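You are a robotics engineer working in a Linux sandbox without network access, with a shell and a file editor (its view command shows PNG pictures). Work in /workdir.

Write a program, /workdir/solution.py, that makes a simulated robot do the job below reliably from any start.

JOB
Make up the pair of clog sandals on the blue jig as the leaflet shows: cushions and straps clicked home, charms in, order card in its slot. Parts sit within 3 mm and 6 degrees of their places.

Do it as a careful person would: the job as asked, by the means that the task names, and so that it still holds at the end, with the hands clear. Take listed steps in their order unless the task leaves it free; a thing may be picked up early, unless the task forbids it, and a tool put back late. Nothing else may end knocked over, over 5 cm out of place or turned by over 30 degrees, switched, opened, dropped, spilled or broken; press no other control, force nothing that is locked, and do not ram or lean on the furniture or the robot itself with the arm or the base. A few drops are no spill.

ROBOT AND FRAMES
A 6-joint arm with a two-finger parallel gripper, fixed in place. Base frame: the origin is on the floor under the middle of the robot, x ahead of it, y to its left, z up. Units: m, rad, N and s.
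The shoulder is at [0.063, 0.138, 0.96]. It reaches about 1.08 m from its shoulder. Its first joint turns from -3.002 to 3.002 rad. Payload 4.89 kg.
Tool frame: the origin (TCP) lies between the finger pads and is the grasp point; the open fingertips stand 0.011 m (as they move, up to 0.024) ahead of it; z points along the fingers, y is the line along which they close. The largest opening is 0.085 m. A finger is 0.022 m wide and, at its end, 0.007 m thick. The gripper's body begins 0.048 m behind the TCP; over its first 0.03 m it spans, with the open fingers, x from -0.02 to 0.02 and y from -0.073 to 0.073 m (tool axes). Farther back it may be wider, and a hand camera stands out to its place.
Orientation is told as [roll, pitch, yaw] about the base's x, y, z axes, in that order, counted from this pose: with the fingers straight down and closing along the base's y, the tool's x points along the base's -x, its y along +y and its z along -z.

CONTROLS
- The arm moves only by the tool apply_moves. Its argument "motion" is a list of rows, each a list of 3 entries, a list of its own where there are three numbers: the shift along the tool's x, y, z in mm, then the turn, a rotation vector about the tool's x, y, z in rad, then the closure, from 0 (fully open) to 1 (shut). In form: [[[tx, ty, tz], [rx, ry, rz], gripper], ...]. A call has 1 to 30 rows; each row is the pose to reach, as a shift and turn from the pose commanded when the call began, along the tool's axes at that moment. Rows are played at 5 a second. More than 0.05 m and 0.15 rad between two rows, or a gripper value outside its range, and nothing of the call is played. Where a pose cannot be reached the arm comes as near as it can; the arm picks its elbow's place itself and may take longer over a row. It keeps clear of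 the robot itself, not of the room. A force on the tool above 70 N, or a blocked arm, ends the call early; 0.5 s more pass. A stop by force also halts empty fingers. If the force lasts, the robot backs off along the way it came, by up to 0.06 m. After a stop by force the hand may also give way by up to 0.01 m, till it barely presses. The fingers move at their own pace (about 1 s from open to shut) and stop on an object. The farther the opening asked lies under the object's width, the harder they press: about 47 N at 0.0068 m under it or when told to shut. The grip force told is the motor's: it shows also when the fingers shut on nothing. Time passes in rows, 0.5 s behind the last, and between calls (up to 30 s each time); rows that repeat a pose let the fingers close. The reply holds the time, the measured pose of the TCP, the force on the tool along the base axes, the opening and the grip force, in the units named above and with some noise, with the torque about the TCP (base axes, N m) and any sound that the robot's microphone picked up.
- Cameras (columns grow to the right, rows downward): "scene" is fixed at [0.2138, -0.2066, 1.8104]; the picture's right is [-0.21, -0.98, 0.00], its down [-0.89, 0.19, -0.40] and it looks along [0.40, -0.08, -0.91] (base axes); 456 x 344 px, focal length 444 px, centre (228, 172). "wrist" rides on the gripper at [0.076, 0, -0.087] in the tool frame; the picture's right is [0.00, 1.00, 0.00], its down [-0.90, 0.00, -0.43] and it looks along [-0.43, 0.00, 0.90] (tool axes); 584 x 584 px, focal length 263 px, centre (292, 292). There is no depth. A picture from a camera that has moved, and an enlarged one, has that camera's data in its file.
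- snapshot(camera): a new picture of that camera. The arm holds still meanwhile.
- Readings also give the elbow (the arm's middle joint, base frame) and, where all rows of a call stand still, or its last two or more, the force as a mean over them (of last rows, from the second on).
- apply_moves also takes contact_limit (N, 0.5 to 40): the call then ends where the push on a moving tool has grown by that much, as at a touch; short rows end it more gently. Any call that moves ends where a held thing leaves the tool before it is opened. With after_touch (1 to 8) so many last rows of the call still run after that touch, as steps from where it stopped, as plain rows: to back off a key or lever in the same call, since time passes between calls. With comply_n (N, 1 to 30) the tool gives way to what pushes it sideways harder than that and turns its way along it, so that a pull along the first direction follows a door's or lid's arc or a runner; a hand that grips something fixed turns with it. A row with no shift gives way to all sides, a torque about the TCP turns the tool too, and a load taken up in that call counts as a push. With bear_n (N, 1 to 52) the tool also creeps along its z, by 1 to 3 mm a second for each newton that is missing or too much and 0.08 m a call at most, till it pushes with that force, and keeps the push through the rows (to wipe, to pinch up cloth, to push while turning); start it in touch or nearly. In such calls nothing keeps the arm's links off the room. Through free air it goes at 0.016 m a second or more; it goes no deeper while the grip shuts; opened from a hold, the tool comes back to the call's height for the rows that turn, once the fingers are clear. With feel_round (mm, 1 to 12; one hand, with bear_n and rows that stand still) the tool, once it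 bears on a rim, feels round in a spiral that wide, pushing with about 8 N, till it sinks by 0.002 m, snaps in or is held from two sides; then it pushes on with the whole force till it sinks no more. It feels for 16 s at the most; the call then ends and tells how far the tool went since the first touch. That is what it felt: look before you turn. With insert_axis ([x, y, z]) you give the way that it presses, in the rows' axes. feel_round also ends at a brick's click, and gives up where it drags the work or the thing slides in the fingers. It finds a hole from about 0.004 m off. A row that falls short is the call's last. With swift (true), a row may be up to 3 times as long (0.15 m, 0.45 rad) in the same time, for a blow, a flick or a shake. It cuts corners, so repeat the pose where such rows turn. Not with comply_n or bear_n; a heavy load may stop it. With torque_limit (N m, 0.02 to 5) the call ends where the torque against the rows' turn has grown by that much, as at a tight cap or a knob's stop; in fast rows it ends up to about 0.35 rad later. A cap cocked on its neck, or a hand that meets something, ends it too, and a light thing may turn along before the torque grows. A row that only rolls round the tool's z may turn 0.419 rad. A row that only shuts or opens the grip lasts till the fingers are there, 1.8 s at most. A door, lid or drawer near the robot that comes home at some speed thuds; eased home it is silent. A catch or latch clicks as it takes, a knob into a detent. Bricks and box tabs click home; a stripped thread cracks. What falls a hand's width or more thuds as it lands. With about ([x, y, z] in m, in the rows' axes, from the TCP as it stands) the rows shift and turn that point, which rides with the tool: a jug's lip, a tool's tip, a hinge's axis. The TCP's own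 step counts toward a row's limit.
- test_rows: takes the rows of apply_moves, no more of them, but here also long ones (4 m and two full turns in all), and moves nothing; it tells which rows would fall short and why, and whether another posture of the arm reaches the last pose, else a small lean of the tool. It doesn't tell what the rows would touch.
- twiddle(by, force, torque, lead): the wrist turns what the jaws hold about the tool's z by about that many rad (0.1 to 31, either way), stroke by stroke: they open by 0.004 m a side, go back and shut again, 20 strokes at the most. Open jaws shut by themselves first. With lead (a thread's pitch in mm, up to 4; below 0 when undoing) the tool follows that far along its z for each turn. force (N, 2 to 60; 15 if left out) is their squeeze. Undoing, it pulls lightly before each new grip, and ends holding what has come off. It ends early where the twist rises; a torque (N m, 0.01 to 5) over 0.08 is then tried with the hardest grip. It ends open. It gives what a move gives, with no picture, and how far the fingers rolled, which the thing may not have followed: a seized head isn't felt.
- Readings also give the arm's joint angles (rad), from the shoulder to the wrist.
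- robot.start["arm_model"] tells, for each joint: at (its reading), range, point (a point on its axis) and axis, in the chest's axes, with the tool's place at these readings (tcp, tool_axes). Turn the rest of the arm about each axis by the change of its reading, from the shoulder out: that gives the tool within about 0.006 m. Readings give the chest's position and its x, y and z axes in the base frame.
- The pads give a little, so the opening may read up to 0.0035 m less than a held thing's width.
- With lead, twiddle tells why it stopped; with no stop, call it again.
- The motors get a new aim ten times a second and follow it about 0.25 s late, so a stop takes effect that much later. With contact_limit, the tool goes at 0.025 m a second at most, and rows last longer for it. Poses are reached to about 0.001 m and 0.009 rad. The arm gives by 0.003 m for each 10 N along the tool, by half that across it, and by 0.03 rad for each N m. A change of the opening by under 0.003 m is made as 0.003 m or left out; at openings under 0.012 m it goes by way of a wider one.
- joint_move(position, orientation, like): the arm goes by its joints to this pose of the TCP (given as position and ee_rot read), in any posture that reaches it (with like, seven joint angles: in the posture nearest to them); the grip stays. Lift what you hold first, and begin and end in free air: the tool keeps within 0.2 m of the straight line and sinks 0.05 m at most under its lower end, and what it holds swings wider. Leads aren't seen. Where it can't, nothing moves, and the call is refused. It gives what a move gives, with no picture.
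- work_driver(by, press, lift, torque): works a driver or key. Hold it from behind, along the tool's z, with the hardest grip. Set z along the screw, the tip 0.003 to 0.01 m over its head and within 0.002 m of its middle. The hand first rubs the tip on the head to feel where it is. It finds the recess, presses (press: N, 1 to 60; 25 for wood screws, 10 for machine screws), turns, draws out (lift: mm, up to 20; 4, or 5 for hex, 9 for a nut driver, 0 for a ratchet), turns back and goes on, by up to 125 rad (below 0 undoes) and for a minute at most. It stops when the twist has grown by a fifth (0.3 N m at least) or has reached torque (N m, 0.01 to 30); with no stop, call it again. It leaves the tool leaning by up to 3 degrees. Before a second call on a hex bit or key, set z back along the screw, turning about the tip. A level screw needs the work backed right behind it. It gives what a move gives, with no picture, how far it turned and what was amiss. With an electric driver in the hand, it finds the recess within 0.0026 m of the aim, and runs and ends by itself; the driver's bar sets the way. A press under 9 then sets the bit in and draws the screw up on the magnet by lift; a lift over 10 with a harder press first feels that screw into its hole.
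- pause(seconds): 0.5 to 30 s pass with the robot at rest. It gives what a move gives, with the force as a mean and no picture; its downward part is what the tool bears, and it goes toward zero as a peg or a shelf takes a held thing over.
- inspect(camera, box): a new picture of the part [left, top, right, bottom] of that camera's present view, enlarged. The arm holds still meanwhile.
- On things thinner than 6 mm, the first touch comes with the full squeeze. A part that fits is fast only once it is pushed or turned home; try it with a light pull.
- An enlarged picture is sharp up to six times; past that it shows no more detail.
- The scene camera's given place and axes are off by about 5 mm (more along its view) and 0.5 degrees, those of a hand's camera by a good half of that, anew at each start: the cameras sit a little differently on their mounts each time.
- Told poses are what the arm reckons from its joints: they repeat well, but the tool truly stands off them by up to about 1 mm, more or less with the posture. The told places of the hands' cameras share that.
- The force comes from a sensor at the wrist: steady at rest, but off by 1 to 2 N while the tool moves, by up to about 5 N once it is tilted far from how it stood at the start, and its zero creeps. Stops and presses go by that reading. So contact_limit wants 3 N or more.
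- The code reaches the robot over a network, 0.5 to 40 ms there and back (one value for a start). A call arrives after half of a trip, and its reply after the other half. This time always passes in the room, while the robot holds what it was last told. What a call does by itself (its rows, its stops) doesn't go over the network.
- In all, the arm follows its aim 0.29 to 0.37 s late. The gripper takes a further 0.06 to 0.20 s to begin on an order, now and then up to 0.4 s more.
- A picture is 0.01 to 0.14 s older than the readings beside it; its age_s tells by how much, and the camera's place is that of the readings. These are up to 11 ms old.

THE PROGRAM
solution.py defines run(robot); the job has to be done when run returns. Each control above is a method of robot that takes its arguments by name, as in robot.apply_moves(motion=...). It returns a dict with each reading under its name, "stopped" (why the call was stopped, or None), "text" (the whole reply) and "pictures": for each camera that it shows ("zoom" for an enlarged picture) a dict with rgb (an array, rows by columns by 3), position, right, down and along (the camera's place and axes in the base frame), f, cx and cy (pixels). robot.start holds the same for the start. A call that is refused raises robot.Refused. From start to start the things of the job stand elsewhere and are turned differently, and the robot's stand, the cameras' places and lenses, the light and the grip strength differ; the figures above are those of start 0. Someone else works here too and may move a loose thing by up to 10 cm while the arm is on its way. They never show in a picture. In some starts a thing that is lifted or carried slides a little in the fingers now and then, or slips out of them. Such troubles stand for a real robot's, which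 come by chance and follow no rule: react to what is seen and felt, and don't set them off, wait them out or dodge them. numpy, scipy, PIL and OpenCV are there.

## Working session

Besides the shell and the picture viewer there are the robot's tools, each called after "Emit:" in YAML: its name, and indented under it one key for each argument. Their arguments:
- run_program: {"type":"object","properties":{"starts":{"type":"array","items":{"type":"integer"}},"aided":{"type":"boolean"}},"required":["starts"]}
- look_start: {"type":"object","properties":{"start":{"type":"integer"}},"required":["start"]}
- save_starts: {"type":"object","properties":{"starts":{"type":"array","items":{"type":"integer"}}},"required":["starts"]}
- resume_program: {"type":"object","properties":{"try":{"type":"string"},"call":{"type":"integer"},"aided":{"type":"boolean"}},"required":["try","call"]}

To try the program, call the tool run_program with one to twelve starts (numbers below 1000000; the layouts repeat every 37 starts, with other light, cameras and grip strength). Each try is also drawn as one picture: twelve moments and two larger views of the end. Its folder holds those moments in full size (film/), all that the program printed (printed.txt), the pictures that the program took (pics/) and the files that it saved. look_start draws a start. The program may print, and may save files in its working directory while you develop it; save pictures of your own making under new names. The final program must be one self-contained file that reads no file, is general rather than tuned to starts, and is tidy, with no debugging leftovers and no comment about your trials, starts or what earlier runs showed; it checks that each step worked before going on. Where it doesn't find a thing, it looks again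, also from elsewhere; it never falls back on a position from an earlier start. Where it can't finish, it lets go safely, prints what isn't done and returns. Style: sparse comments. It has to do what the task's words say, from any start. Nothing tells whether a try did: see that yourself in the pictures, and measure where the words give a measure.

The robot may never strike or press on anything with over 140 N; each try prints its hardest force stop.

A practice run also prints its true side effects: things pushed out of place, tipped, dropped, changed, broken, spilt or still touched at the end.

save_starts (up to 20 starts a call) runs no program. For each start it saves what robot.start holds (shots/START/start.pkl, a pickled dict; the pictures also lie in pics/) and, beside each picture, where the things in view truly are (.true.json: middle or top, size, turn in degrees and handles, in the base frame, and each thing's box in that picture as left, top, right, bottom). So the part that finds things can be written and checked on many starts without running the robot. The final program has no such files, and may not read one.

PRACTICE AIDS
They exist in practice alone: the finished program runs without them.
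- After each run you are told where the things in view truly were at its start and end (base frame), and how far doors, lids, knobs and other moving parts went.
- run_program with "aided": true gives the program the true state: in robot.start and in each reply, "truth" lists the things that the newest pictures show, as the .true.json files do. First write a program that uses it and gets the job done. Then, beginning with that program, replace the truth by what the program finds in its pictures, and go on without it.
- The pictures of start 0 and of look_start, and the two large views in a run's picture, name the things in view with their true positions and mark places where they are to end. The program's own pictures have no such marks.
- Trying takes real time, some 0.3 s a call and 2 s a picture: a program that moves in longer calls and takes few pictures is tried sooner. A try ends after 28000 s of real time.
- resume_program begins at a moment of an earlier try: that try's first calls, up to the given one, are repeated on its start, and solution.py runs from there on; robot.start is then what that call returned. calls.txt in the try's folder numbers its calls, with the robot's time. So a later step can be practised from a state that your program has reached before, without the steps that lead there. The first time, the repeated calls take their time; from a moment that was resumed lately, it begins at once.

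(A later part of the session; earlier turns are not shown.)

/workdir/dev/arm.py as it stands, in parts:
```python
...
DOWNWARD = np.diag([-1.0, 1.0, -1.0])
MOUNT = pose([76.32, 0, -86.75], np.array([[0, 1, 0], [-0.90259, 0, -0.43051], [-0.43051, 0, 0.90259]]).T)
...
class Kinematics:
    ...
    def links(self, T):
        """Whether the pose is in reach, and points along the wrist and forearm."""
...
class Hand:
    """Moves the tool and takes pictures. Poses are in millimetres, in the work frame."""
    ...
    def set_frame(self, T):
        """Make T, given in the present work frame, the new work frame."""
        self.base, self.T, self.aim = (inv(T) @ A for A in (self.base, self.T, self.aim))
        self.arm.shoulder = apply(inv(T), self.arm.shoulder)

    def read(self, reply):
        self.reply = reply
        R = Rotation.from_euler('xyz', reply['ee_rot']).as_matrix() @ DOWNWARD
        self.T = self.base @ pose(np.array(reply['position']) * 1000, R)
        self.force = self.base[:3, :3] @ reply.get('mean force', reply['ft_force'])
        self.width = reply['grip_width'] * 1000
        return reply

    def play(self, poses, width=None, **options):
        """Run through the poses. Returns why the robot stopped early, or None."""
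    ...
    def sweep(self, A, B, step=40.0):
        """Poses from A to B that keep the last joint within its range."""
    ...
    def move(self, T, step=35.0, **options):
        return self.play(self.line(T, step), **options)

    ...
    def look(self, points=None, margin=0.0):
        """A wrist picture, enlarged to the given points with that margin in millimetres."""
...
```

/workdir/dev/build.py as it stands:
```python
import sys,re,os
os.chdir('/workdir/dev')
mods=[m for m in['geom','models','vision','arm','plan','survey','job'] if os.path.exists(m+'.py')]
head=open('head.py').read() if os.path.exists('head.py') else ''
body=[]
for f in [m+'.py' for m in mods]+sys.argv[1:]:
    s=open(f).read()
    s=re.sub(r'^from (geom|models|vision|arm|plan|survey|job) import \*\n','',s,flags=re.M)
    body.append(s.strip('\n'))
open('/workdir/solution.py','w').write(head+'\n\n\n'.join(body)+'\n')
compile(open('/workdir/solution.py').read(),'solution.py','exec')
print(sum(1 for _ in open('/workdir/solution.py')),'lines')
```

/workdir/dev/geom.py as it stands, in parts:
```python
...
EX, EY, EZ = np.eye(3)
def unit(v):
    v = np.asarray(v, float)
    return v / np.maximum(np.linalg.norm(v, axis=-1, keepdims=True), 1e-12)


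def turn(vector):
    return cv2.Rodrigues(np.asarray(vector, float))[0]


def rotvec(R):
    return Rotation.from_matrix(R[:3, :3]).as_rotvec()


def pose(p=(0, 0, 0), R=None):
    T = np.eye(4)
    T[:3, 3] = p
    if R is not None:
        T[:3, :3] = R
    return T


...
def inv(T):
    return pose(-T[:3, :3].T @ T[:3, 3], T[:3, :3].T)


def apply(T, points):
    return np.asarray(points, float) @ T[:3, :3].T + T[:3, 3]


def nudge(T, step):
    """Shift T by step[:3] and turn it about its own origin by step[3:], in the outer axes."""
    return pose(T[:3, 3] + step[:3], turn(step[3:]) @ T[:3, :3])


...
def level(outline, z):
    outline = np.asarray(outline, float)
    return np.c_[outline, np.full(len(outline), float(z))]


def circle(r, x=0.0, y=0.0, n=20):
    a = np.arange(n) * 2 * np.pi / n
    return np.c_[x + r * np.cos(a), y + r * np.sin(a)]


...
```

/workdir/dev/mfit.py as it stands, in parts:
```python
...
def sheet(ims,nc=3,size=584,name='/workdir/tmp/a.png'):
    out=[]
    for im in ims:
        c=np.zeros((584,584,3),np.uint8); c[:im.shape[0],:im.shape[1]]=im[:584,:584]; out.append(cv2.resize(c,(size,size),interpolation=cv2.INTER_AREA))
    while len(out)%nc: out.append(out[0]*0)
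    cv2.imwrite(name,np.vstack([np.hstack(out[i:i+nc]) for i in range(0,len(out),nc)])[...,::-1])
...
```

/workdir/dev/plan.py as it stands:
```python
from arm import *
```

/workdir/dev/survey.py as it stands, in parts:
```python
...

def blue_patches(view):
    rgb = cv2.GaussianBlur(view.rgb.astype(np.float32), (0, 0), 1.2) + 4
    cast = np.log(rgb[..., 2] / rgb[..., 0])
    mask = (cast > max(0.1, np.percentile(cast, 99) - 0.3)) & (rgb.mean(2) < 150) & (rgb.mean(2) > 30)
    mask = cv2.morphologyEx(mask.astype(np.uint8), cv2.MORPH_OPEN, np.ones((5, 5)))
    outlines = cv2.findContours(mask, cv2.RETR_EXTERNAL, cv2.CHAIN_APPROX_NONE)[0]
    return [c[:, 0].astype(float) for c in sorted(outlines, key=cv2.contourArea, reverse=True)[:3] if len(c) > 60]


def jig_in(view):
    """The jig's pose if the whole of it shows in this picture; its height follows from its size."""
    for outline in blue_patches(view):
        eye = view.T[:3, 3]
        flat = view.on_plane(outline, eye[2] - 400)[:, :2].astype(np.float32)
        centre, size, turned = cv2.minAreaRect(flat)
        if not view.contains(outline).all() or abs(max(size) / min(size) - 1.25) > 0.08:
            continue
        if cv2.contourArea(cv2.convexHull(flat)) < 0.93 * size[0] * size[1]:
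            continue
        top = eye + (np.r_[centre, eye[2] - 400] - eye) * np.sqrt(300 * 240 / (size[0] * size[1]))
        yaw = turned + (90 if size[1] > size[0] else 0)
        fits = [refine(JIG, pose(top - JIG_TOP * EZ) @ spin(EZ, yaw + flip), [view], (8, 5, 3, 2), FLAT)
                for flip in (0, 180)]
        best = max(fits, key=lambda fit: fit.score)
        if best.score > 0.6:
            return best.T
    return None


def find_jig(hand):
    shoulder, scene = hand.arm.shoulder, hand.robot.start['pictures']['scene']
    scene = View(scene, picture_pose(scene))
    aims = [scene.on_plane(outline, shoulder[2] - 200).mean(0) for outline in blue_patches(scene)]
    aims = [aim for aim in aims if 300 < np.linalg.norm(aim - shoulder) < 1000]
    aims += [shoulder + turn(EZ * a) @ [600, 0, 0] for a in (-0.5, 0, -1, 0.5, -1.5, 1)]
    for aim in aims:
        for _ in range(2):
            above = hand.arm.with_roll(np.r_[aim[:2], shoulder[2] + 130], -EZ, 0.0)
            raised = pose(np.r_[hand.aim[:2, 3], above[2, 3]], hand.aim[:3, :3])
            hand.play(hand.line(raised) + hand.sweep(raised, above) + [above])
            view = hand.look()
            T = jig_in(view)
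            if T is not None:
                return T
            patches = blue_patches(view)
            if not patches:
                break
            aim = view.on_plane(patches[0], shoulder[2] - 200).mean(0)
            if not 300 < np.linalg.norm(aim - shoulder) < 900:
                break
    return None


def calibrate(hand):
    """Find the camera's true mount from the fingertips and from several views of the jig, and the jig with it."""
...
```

```bash
cd /workdir; ls runs/009_start2 runs/009_start2/pics; cat runs/009_start2/printed.txt | tail -20; cat tmp/v.py; cat dev/mfit.py; ls tmp
```

```text
runs/009_start2:
calls.txt
film
film.png
pics
printed.txt
solution.py

runs/009_start2/pics:
000_scene.json
000_scene.png
000_wrist.json
000_wrist.png
002_wrist.json
002_wrist.png
005_wrist.json
005_wrist.png
009_wrist.json
009_wrist.png
012_wrist.json
012_wrist.png
014_wrist.json
014_wrist.png
017_wrist.json
017_wrist.png
019_wrist.json
019_wrist.png
022_wrist.json
022_wrist.png
024_wrist.json
024_wrist.png
027_wrist.json
027_wrist.png
031_wrist.json
031_wrist.png
Traceback (most recent call last):
  File "solution.py", line 682, in run
    T=find_jig(hand); hand.set_frame(T)
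                      ~~~~~~~~~~~~~~^^^
  File "solution.py", line 489, in set_frame
    self.base, self.T, self.aim = (inv(T) @ A for A in (self.base, self.T, self.aim))
    ^^^^^^^^^^^^^^^^^^^^^^^^^^^
  File "solution.py", line 489, in <genexpr>
    self.base, self.T, self.aim = (inv(T) @ A for A in (self.base, self.T, self.aim))
                                   ~~~^^^
  File "solution.py", line 34, in inv
    return pose(-T[:3, :3].T @ T[:3, 3], T[:3, :3].T)
                 ~^^^^^^^^
TypeError: 'NoneType' object is not subscriptable
import pickle,sys,cv2,numpy as np
S=pickle.load(open(sys.argv[1],'rb'))
idx=[int(x) for x in sys.argv[3:]]; nc=int(sys.argv[2])
ims=[]
for i in idx:
    im=S[i][1]['rgb']; c=np.zeros((584,584,3),np.uint8); c[:im.shape[0],:im.shape[1]]=im[:584,:584]
    c=(255*(c/255.)**0.75).astype(np.uint8)[::-1,::-1].copy(); cv2.putText(c,str(i),(5,25),0,0.8,(255,255,0),2); ims.append(c)
while len(ims)%nc: ims.append(ims[0]*0)
cv2.imwrite('tmp/a.png',np.vstack([np.hstack(ims[i:i+nc]) for i in range(0,len(ims),nc)])[...,::-1])
import sys,pickle; sys.path.insert(0,'/workdir/dev')
from geom import *
from scipy.optimize import least_squares
def told(c): return pose(np.array(c['position'])*1000,Rotation.from_matrix(np.array([c['right'],c['down'],c['along']]).T).as_matrix())
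def step6(x): return pose(x[:3],turn(np.array(x[3:6])/100))
def mfit(build,par,free,obs,poses,cam=np.zeros(6),fitcam=False,reaches=(2,1.2,.7,.5,.4),jitter=0.3,flat=True,count=500,creases=True,verbose=True):
    """obs: list of (pic, pose index). per-view jitter (mm) lets each camera shift a bit"""
    par=dict(par); poses=[p.copy() for p in poses]; cam=np.array(cam,float); jit=np.zeros((len(obs),3))
    views=[View(c,told(c)) for c,_ in obs]; T0=[v.T for v in views]
    def setv(cam,jit):
        for v,t,j in zip(views,T0,jit): v.T=pose(j)@t@step6(cam)
    for reach in reaches:
        sh=build(par); setv(cam,jit); M=[]
        for v,(c,pi) in zip(views,obs):
            k,part,kind=edge_points(sh,poses[pi],v,count,creases)
            if len(k)==0: M.append(None); continue
            P,px,n=edge_frame(sh,poses[pi],v,k,part); sc=v.scale(P.mean(0))
            d,g=find_edges(v,px,n,max(2,reach*sc)); ok=g>0.03
            M.append((k[ok],part[ok],(px+d[:,None]*n)[ok],n[ok],max(0.5,reach*sc/5),np.sqrt(g/(g+.1))[ok],sc))
        cache={}
        def unpack(x):
            p=dict(par); p.update({f:par[f]+x[i] for i,f in enumerate(free)}); o=len(free)
            ps=[nudge(T,np.r_[x[o+6*i:o+6*i+3],x[o+6*i+3:o+6*i+6]/100]) for i,T in enumerate(poses)]; o+=6*len(poses)
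            return p,ps,cam+x[o:o+6]*fitcam,jit+x[o+6:].reshape(-1,3)
        def res(x,raw=False):
            p,ps,c,j=unpack(x); key=tuple(x[:len(free)])
            if key not in cache: cache[key]=build(p)
            s=cache[key]; setv(c,j); r=[]
            for v,(_,pi),m in zip(views,obs,M):
                if m is None: continue
                k,part,t,n,sig,w,sc=m
                e=((v.project(apply(ps[pi],s.a[k]+part[:,None]*(s.b[k]-s.a[k])))-t)*n).sum(1)
                r.append(e/sc if raw else w*np.sign(e)*np.sqrt(np.log1p((e/sig)**2)))
            if raw: return r
            r+= [j.ravel()/jitter*3, x[:-len(obs)*3]*0.3]
            if flat: r+=[np.cross(T[:3,:3][np.abs(T[2,:3]).argmax()*0+2],np.eye(3)[np.abs(T[2,:3]).argmax()])*2e4 for T in ps]
            return np.concatenate(r)
        x=least_squares(res,np.zeros(len(free)+6*len(poses)+6+3*len(obs)),max_nfev=8,diff_step=None).x
        r=res(x,True); par,poses,cam,jit=unpack(x)
    setv(cam,jit)
    if verbose:
        print('med resid mm',np.round([np.median(abs(e)) for e in r],3),'jit',np.round(np.linalg.norm(jit,axis=1),2))
        print({k:round(float(par[k]),2) for k in free}); print('cam',np.round(cam,3).tolist())
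        for T in poses: print('pose',np.round(T[:3,3],2),np.round(np.degrees(rotvec(T)),2))
    return par,poses,cam,views
def overlay(sh,T,v,im=None,count=500):
    im=(255*(v.rgb/255.)**.75).astype(np.uint8) if im is None else im
    k,part,kind=edge_points(sh,T,v,count)
    if len(k):
        P,px,n=edge_frame(sh,T,v,k,part)
        for p,kk in zip(px,kind): cv2.circle(im,tuple(np.int32(np.round(p*16))),14,[(0,255,0),(0,200,255),(255,0,255)][kk],-1,cv2.LINE_AA,4)
    return im
def sheet(ims,nc=3,size=584,name='/workdir/tmp/a.png'):
    out=[]
    for im in ims:
        c=np.zeros((584,584,3),np.uint8); c[:im.shape[0],:im.shape[1]]=im[:584,:584]; out.append(cv2.resize(c,(size,size),interpolation=cv2.INTER_AREA))
    while len(out)%nc: out.append(out[0]*0)
    cv2.imwrite(name,np.vstack([np.hstack(out[i:i+nc]) for i in range(0,len(out),nc)])[...,::-1])
def ortho(v,T,x0,x1,y0,y1,z,res):
    X,Y=np.meshgrid(np.arange(x1,x0,-1/res),np.arange(y1,y0,-1/res),indexing='ij')
    return sample(v.rgb,v.project(apply(T,np.stack([X,Y,X*0+z],-1))))
a.png
b.png
bp.py
cam.py
cam2.py
cam3.py
cam4.py
cush.pkl
daisy.pkl
fjig.py
fpad.py
fparts.py
fsole.py
g.py
heel.pkl
instep.pkl
jig.pkl
jig2.pkl
l0.png
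l1.png
m0.png
m1.png
mont.py
sole.pkl
st.py
stud.pkl
t1.py
tip.pkl
toe.pkl
tr.py
v.py
```

View /workdir/start0/pics/000_scene.png

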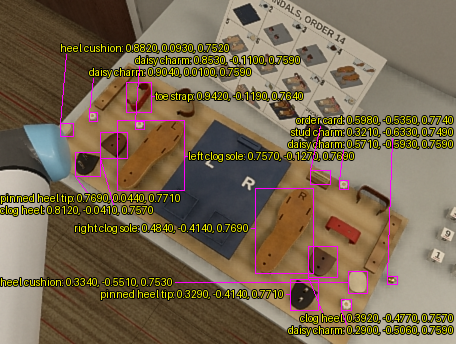

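```bash
cd /workdir; cat > tmp/fj.py <<'E'
import sys,json; sys.path.insert(0,'dev')
from survey import *
from mfit import sheet
ims=[]
for n in ('002','005','009'):
    j=json.load(open(f'runs/009_start2/pics/{n}_wrist.json')); rgb=cv2.imread(f'runs/009_start2/pics/{n}_wrist.png')[...,::-1].copy()
    if n=='002': print(j)
    ims.append(rgb)
    r=cv2.GaussianBlur(rgb.astype(np.float32),(0,0),1.2)+4; cast=np.log(r[...,2]/r[...,0])
    print(np.percentile(cast,[50,90,99]))
    mask = (cast > max(0.1, np.percentile(cast, 99) - 0.3)) & (r.mean(2) < 150) & (r.mean(2) > 30)
    ims.append(np.dstack([mask*255]*3).astype(np.uint8))
sheet(ims[0::2]+ims[1::2],3,400)
E
python3 tmp/fj.py
```

```text
{'position': [0.5806, -0.2495, 1.1754], 'right': [0.633, 0.7741, 0.0009], 'down': [0.6984, -0.5715, 0.4309], 'along': [0.3341, -0.2722, -0.9024], 'f': 263.3, 'cx': 292.0, 'cy': 292.0, 'age_s': 0.053}
[-0.49641387 -0.20642981  0.06799422]
[-0.57550332 -0.24818864  0.06703246]
[-0.56635642 -0.19834889 -0.17831763]
```

View /workdir/tmp/a.png

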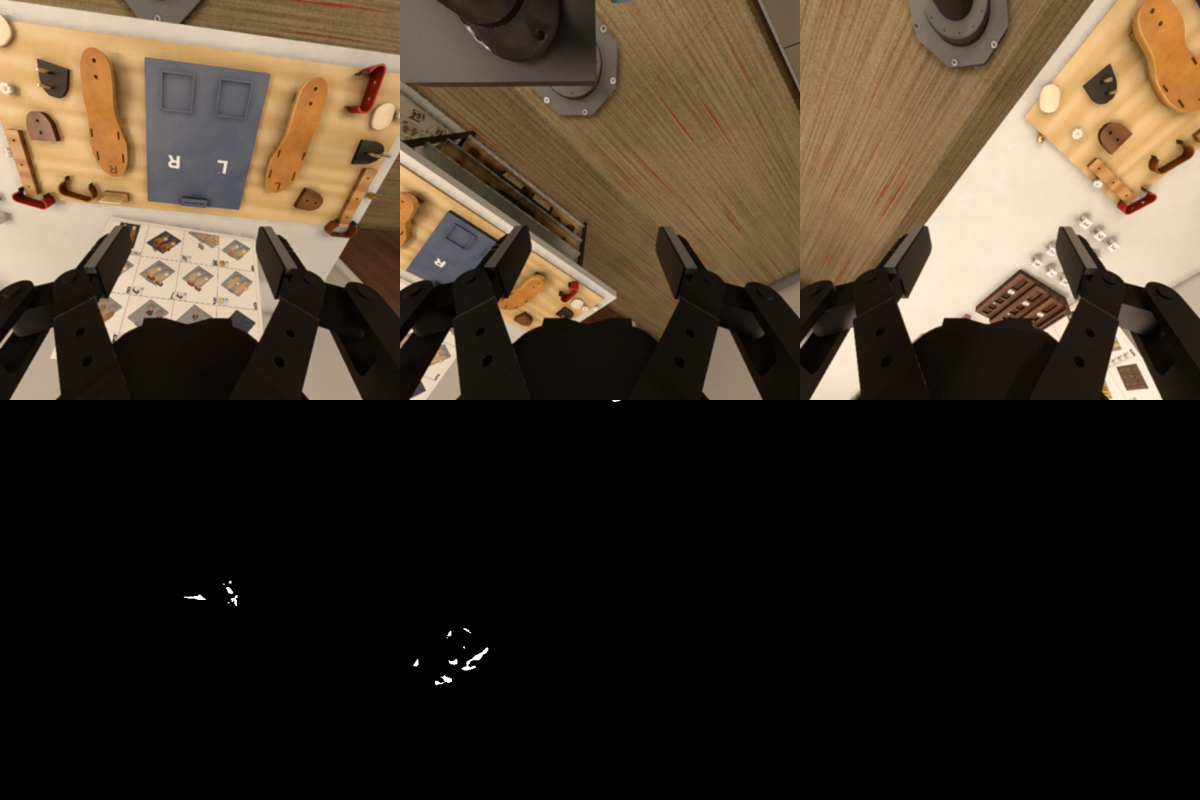

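```bash
cd /workdir; python3 - <<'E'
import pickle,json
D=pickle.load(open('runs/009_start13/data.pkl','rb'))
seen=set()
for n,v,t in D[3]:
    for o in t:
        k=json.dumps({a:b for a,b in o.items() if a not in('box','boxes')})
        if k not in seen and len(seen)<30: seen.add(k); print(json.dumps(o))
E
cat tmp/tr.py | head -40
```

```text
{"name": "pinned heel tip", "centre": [0.54, 0.032, 0.771], "size": [0.058, 0.056, 0.045], "yaw": 162.0, "tilt": 0, "foot_top_z": [0.749, 0.794]}
{"name": "clog heel", "centre": [0.68, -0.24, 0.757], "size": [0.058, 0.056, 0.016], "yaw": -64.0, "tilt": 0, "foot_top_z": [0.749, 0.765]}
{"name": "left clog sole", "centre": [0.545, -0.127, 0.769], "size": [0.237, 0.08, 0.04], "yaw": -45.0, "tilt": 0, "foot_top_z": [0.749, 0.789]}
{"name": "daisy charm", "centre": [0.861, -0.125, 0.75], "size": [0.021, 0.021, 0.02], "yaw": 153.0, "tilt": 0, "foot_top_z": [0.74, 0.759]}
{"name": "daisy charm", "centre": [0.75, -0.159, 0.759], "size": [0.021, 0.021, 0.02], "yaw": 130.0, "tilt": 0, "foot_top_z": [0.749, 0.768]}
{"name": "stud charm", "centre": [0.8, -0.185, 0.75], "size": [0.018, 0.018, 0.021], "yaw": -31.0, "tilt": 0, "foot_top_z": [0.74, 0.761]}
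{"name": "pinned heel tip", "centre": [0.128, -0.408, 0.771], "size": [0.058, 0.056, 0.045], "yaw": 51.0, "tilt": 0, "foot_top_z": [0.749, 0.794]}
{"name": "clog heel", "centre": [0.106, -0.567, 0.757], "size": [0.058, 0.056, 0.016], "yaw": 28.0, "tilt": 0, "foot_top_z": [0.749, 0.765]}
{"name": "right clog sole", "centre": [0.261, -0.41, 0.769], "size": [0.237, 0.08, 0.04], "yaw": -45.0, "tilt": 0, "foot_top_z": [0.749, 0.789]}
{"name": "daisy charm", "centre": [0.389, -0.574, 0.759], "size": [0.021, 0.021, 0.02], "yaw": 25.0, "tilt": 0, "foot_top_z": [0.749, 0.768]}
{"name": "daisy charm", "centre": [0.314, -0.587, 0.759], "size": [0.021, 0.021, 0.02], "yaw": -11.0, "tilt": 0, "foot_top_z": [0.749, 0.768]}
{"name": "stud charm", "centre": [0.05, -0.486, 0.759], "size": [0.018, 0.018, 0.021], "yaw": 92.0, "tilt": 0, "foot_top_z": [0.749, 0.77]}
{"name": "order card", "centre": [0.386, -0.534, 0.774], "size": [0.05, 0.002, 0.045], "yaw": -135.0, "tilt": 3, "foot_top_z": [0.752, 0.797]}
{"name": "heel cushion", "centre": [0.613, 0.142, 0.753], "size": [0.05, 0.042, 0.009], "yaw": -131.0, "tilt": 0, "foot_top_z": [0.749, 0.758]}
{"name": "heel cushion", "centre": [0.157, -0.485, 0.753], "size": [0.05, 0.042, 0.009], "yaw": -65.0, "tilt": 0, "foot_top_z": [0.749, 0.758]}
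{"name": "toe strap", "centre": [0.687, 0.031, 0.764], "size": [0.03, 0.082, 0.04], "yaw": 2.0, "tilt": 90, "foot_top_z": [0.749, 0.779]}
import json,sys
for s in map(int,sys.argv[1:]):
    d=json.load(open(f'shots/{s}/pics/000_scene.true.json'))
    print('start',s)
    for t in d['things']:
        print('  ',{k:v for k,v in t.items() if k!='box'}.values())
```

```bash
cd /workdir; python3 - <<'E'
import pickle,sys
sys.path.insert(0,'dev')
from mfit import *
D=pickle.load(open('runs/009_start13/data.pkl','rb'))
sheet([v['rgb'] for n,v,t in D[3]],4,400)
E
```

```text
(no output)
```

View /workdir/tmp/a.png

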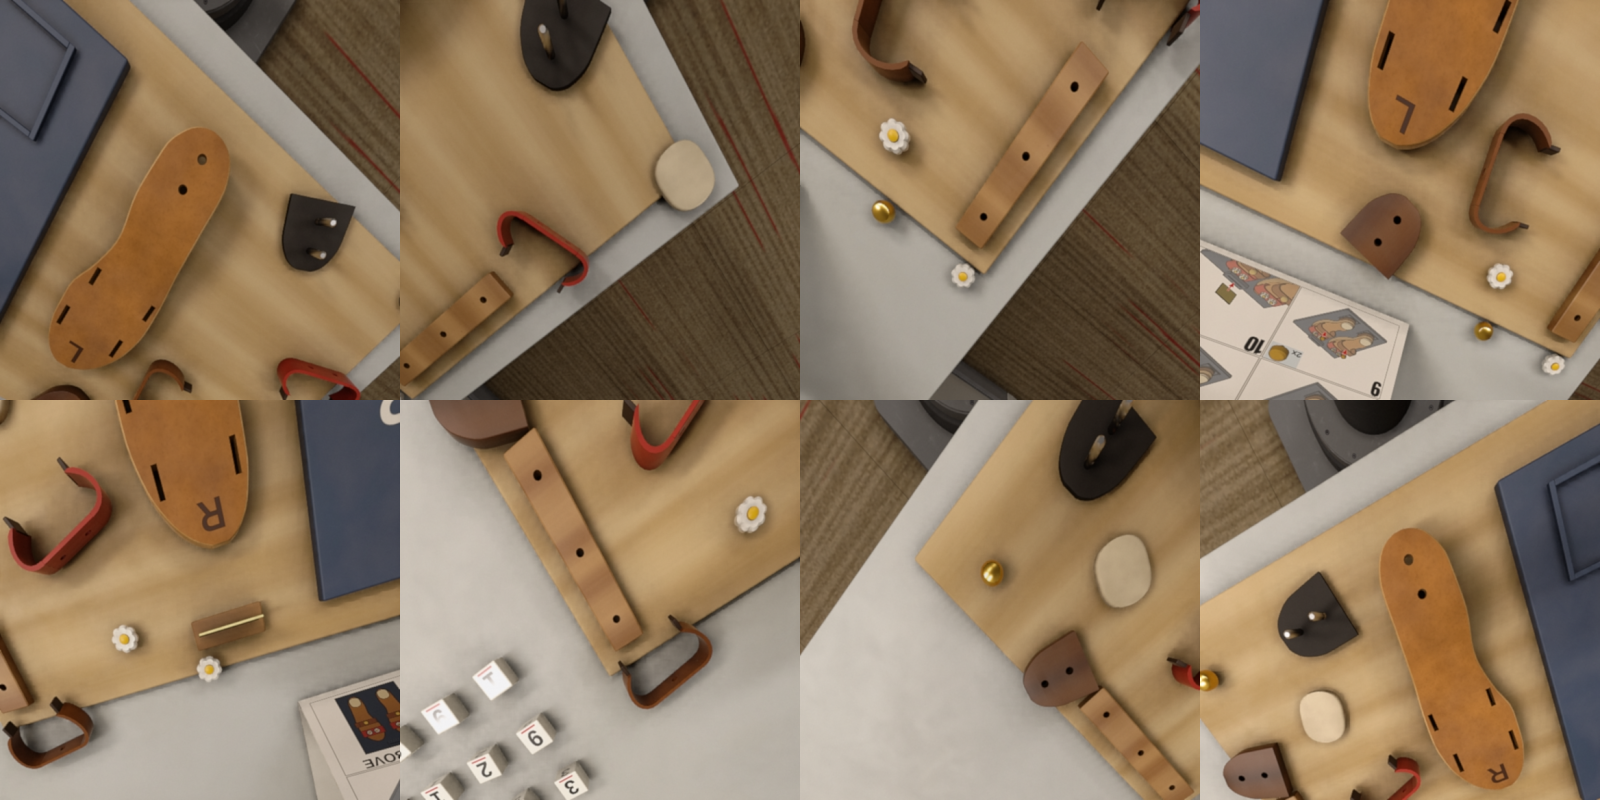

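```bash
cd /workdir/dev; python3 - <<'E'
s=open('survey.py').read()
old=s[s.index('def blue_patches'):s.index('def jig_in')]
new='''def blue_patches(view):
    """Outlines of the bluest patches in a picture, whatever the colour of the light."""
    rgb = cv2.GaussianBlur(view.rgb.astype(np.float32), (0, 0), 1.2) + 4
    cast = np.where((rgb.mean(2) < 170) & (rgb.mean(2) > 25), np.log(rgb[..., 2] / rgb[..., 0]), -9)
    patches = []
    for drop in (0.2, 0.3, 0.12):
        mask = cv2.morphologyEx(np.uint8(cast > np.percentile(cast, 99) - drop), cv2.MORPH_OPEN, np.ones((5, 5)))
        outlines = cv2.findContours(mask, cv2.RETR_EXTERNAL, cv2.CHAIN_APPROX_NONE)[0]
        patches += [c[:, 0].astype(float) for c in sorted(outlines, key=cv2.contourArea, reverse=True)[:2] if len(c) > 60]
    return patches


'''
s=s.replace(old,new)
s=s.replace("for outline in blue_patches(scene)]","for outline in blue_patches(scene)[:2]]")
open('survey.py','w').write(s)
s=open('arm.py').read()
s=s.replace('''        self.arm.shoulder = apply(inv(T), self.arm.shoulder)
''','''        self.arm.shoulder = apply(inv(T), self.arm.shoulder)
        self.told_error = (self.told_error.reshape(2, 3) @ T[:3, :3]).ravel()
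''')
open('arm.py','w').write(s)
E
cat > ex2.py <<'E'
import pickle
def dump(v): return dict(rgb=v.rgb,f=v.f,cx=v.centre[0]+.5,cy=v.centre[1]+.5,T=v.T,tool=v.tool)
def run(robot):
    hand=Hand(robot); out=[]
    last={}
    class Rb:
        def __getattr__(s,n): return getattr(robot,n)
        def inspect(s,**k):
            o=robot.inspect(**k); last['t']=o.get('truth'); return o
    hand.robot=Rb()
    T=find_jig(hand); hand.set_frame(T)
    T2,r=calibrate(hand); 
    hand.set_frame(T2)
    print('jig',inv(hand.base)[:3,3].round(1),np.degrees(rotvec(inv(hand.base))).round(2),'res',round(r,2),'mount',(inv(MOUNT)@hand.mount)[:3,3].round(2))
    def view_at(X,h,back,rad,name):
        X=np.array(X,float); out_=unit((X-hand.arm.shoulder)*[1,1,0])
        for b in np.arange(back,500,20):
            eye=X+h*EZ-b*out_; tilt=max(0,np.arctan2(b,h)-0.1)
            R=turn(EZ*np.arctan2(out_[1],out_[0]))@turn(-EY*tilt)@DOWNWARD
            T=pose(eye-R@MOUNT[:3,3],R)
            if hand.arm.links(T)[0]: break
        hand.play(hand.sweep(hand.aim,T)+[T])
        v=hand.look(X+level(circle(rad),0),5)
        out.append((name,dump(v),last['t']))
    hand.move(nudge(hand.aim,np.r_[0,0,170,0,0,0]))
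    view_at((0,0,0),380,0,200,'jig')
    for x,y in((-90,240),(-90,410),(120,410),(120,240),(120,-240),(120,-410),(-90,-410),(-90,-240)):
        view_at((x,y,0),380,0,200,'tile')
    for y in(-120,120):
        T=pose([0,y,300],turn(-EY*0.8)@DOWNWARD); hand.play(hand.sweep(hand.aim,T)+[T]); out.append(('leaf',dump(hand.look()),None))
    pickle.dump((hand.base,hand.mount,hand.arm.shoulder,out),open('data.pkl','wb'))
E
python3 build.py ex2.py
```

```text
705 lines
```

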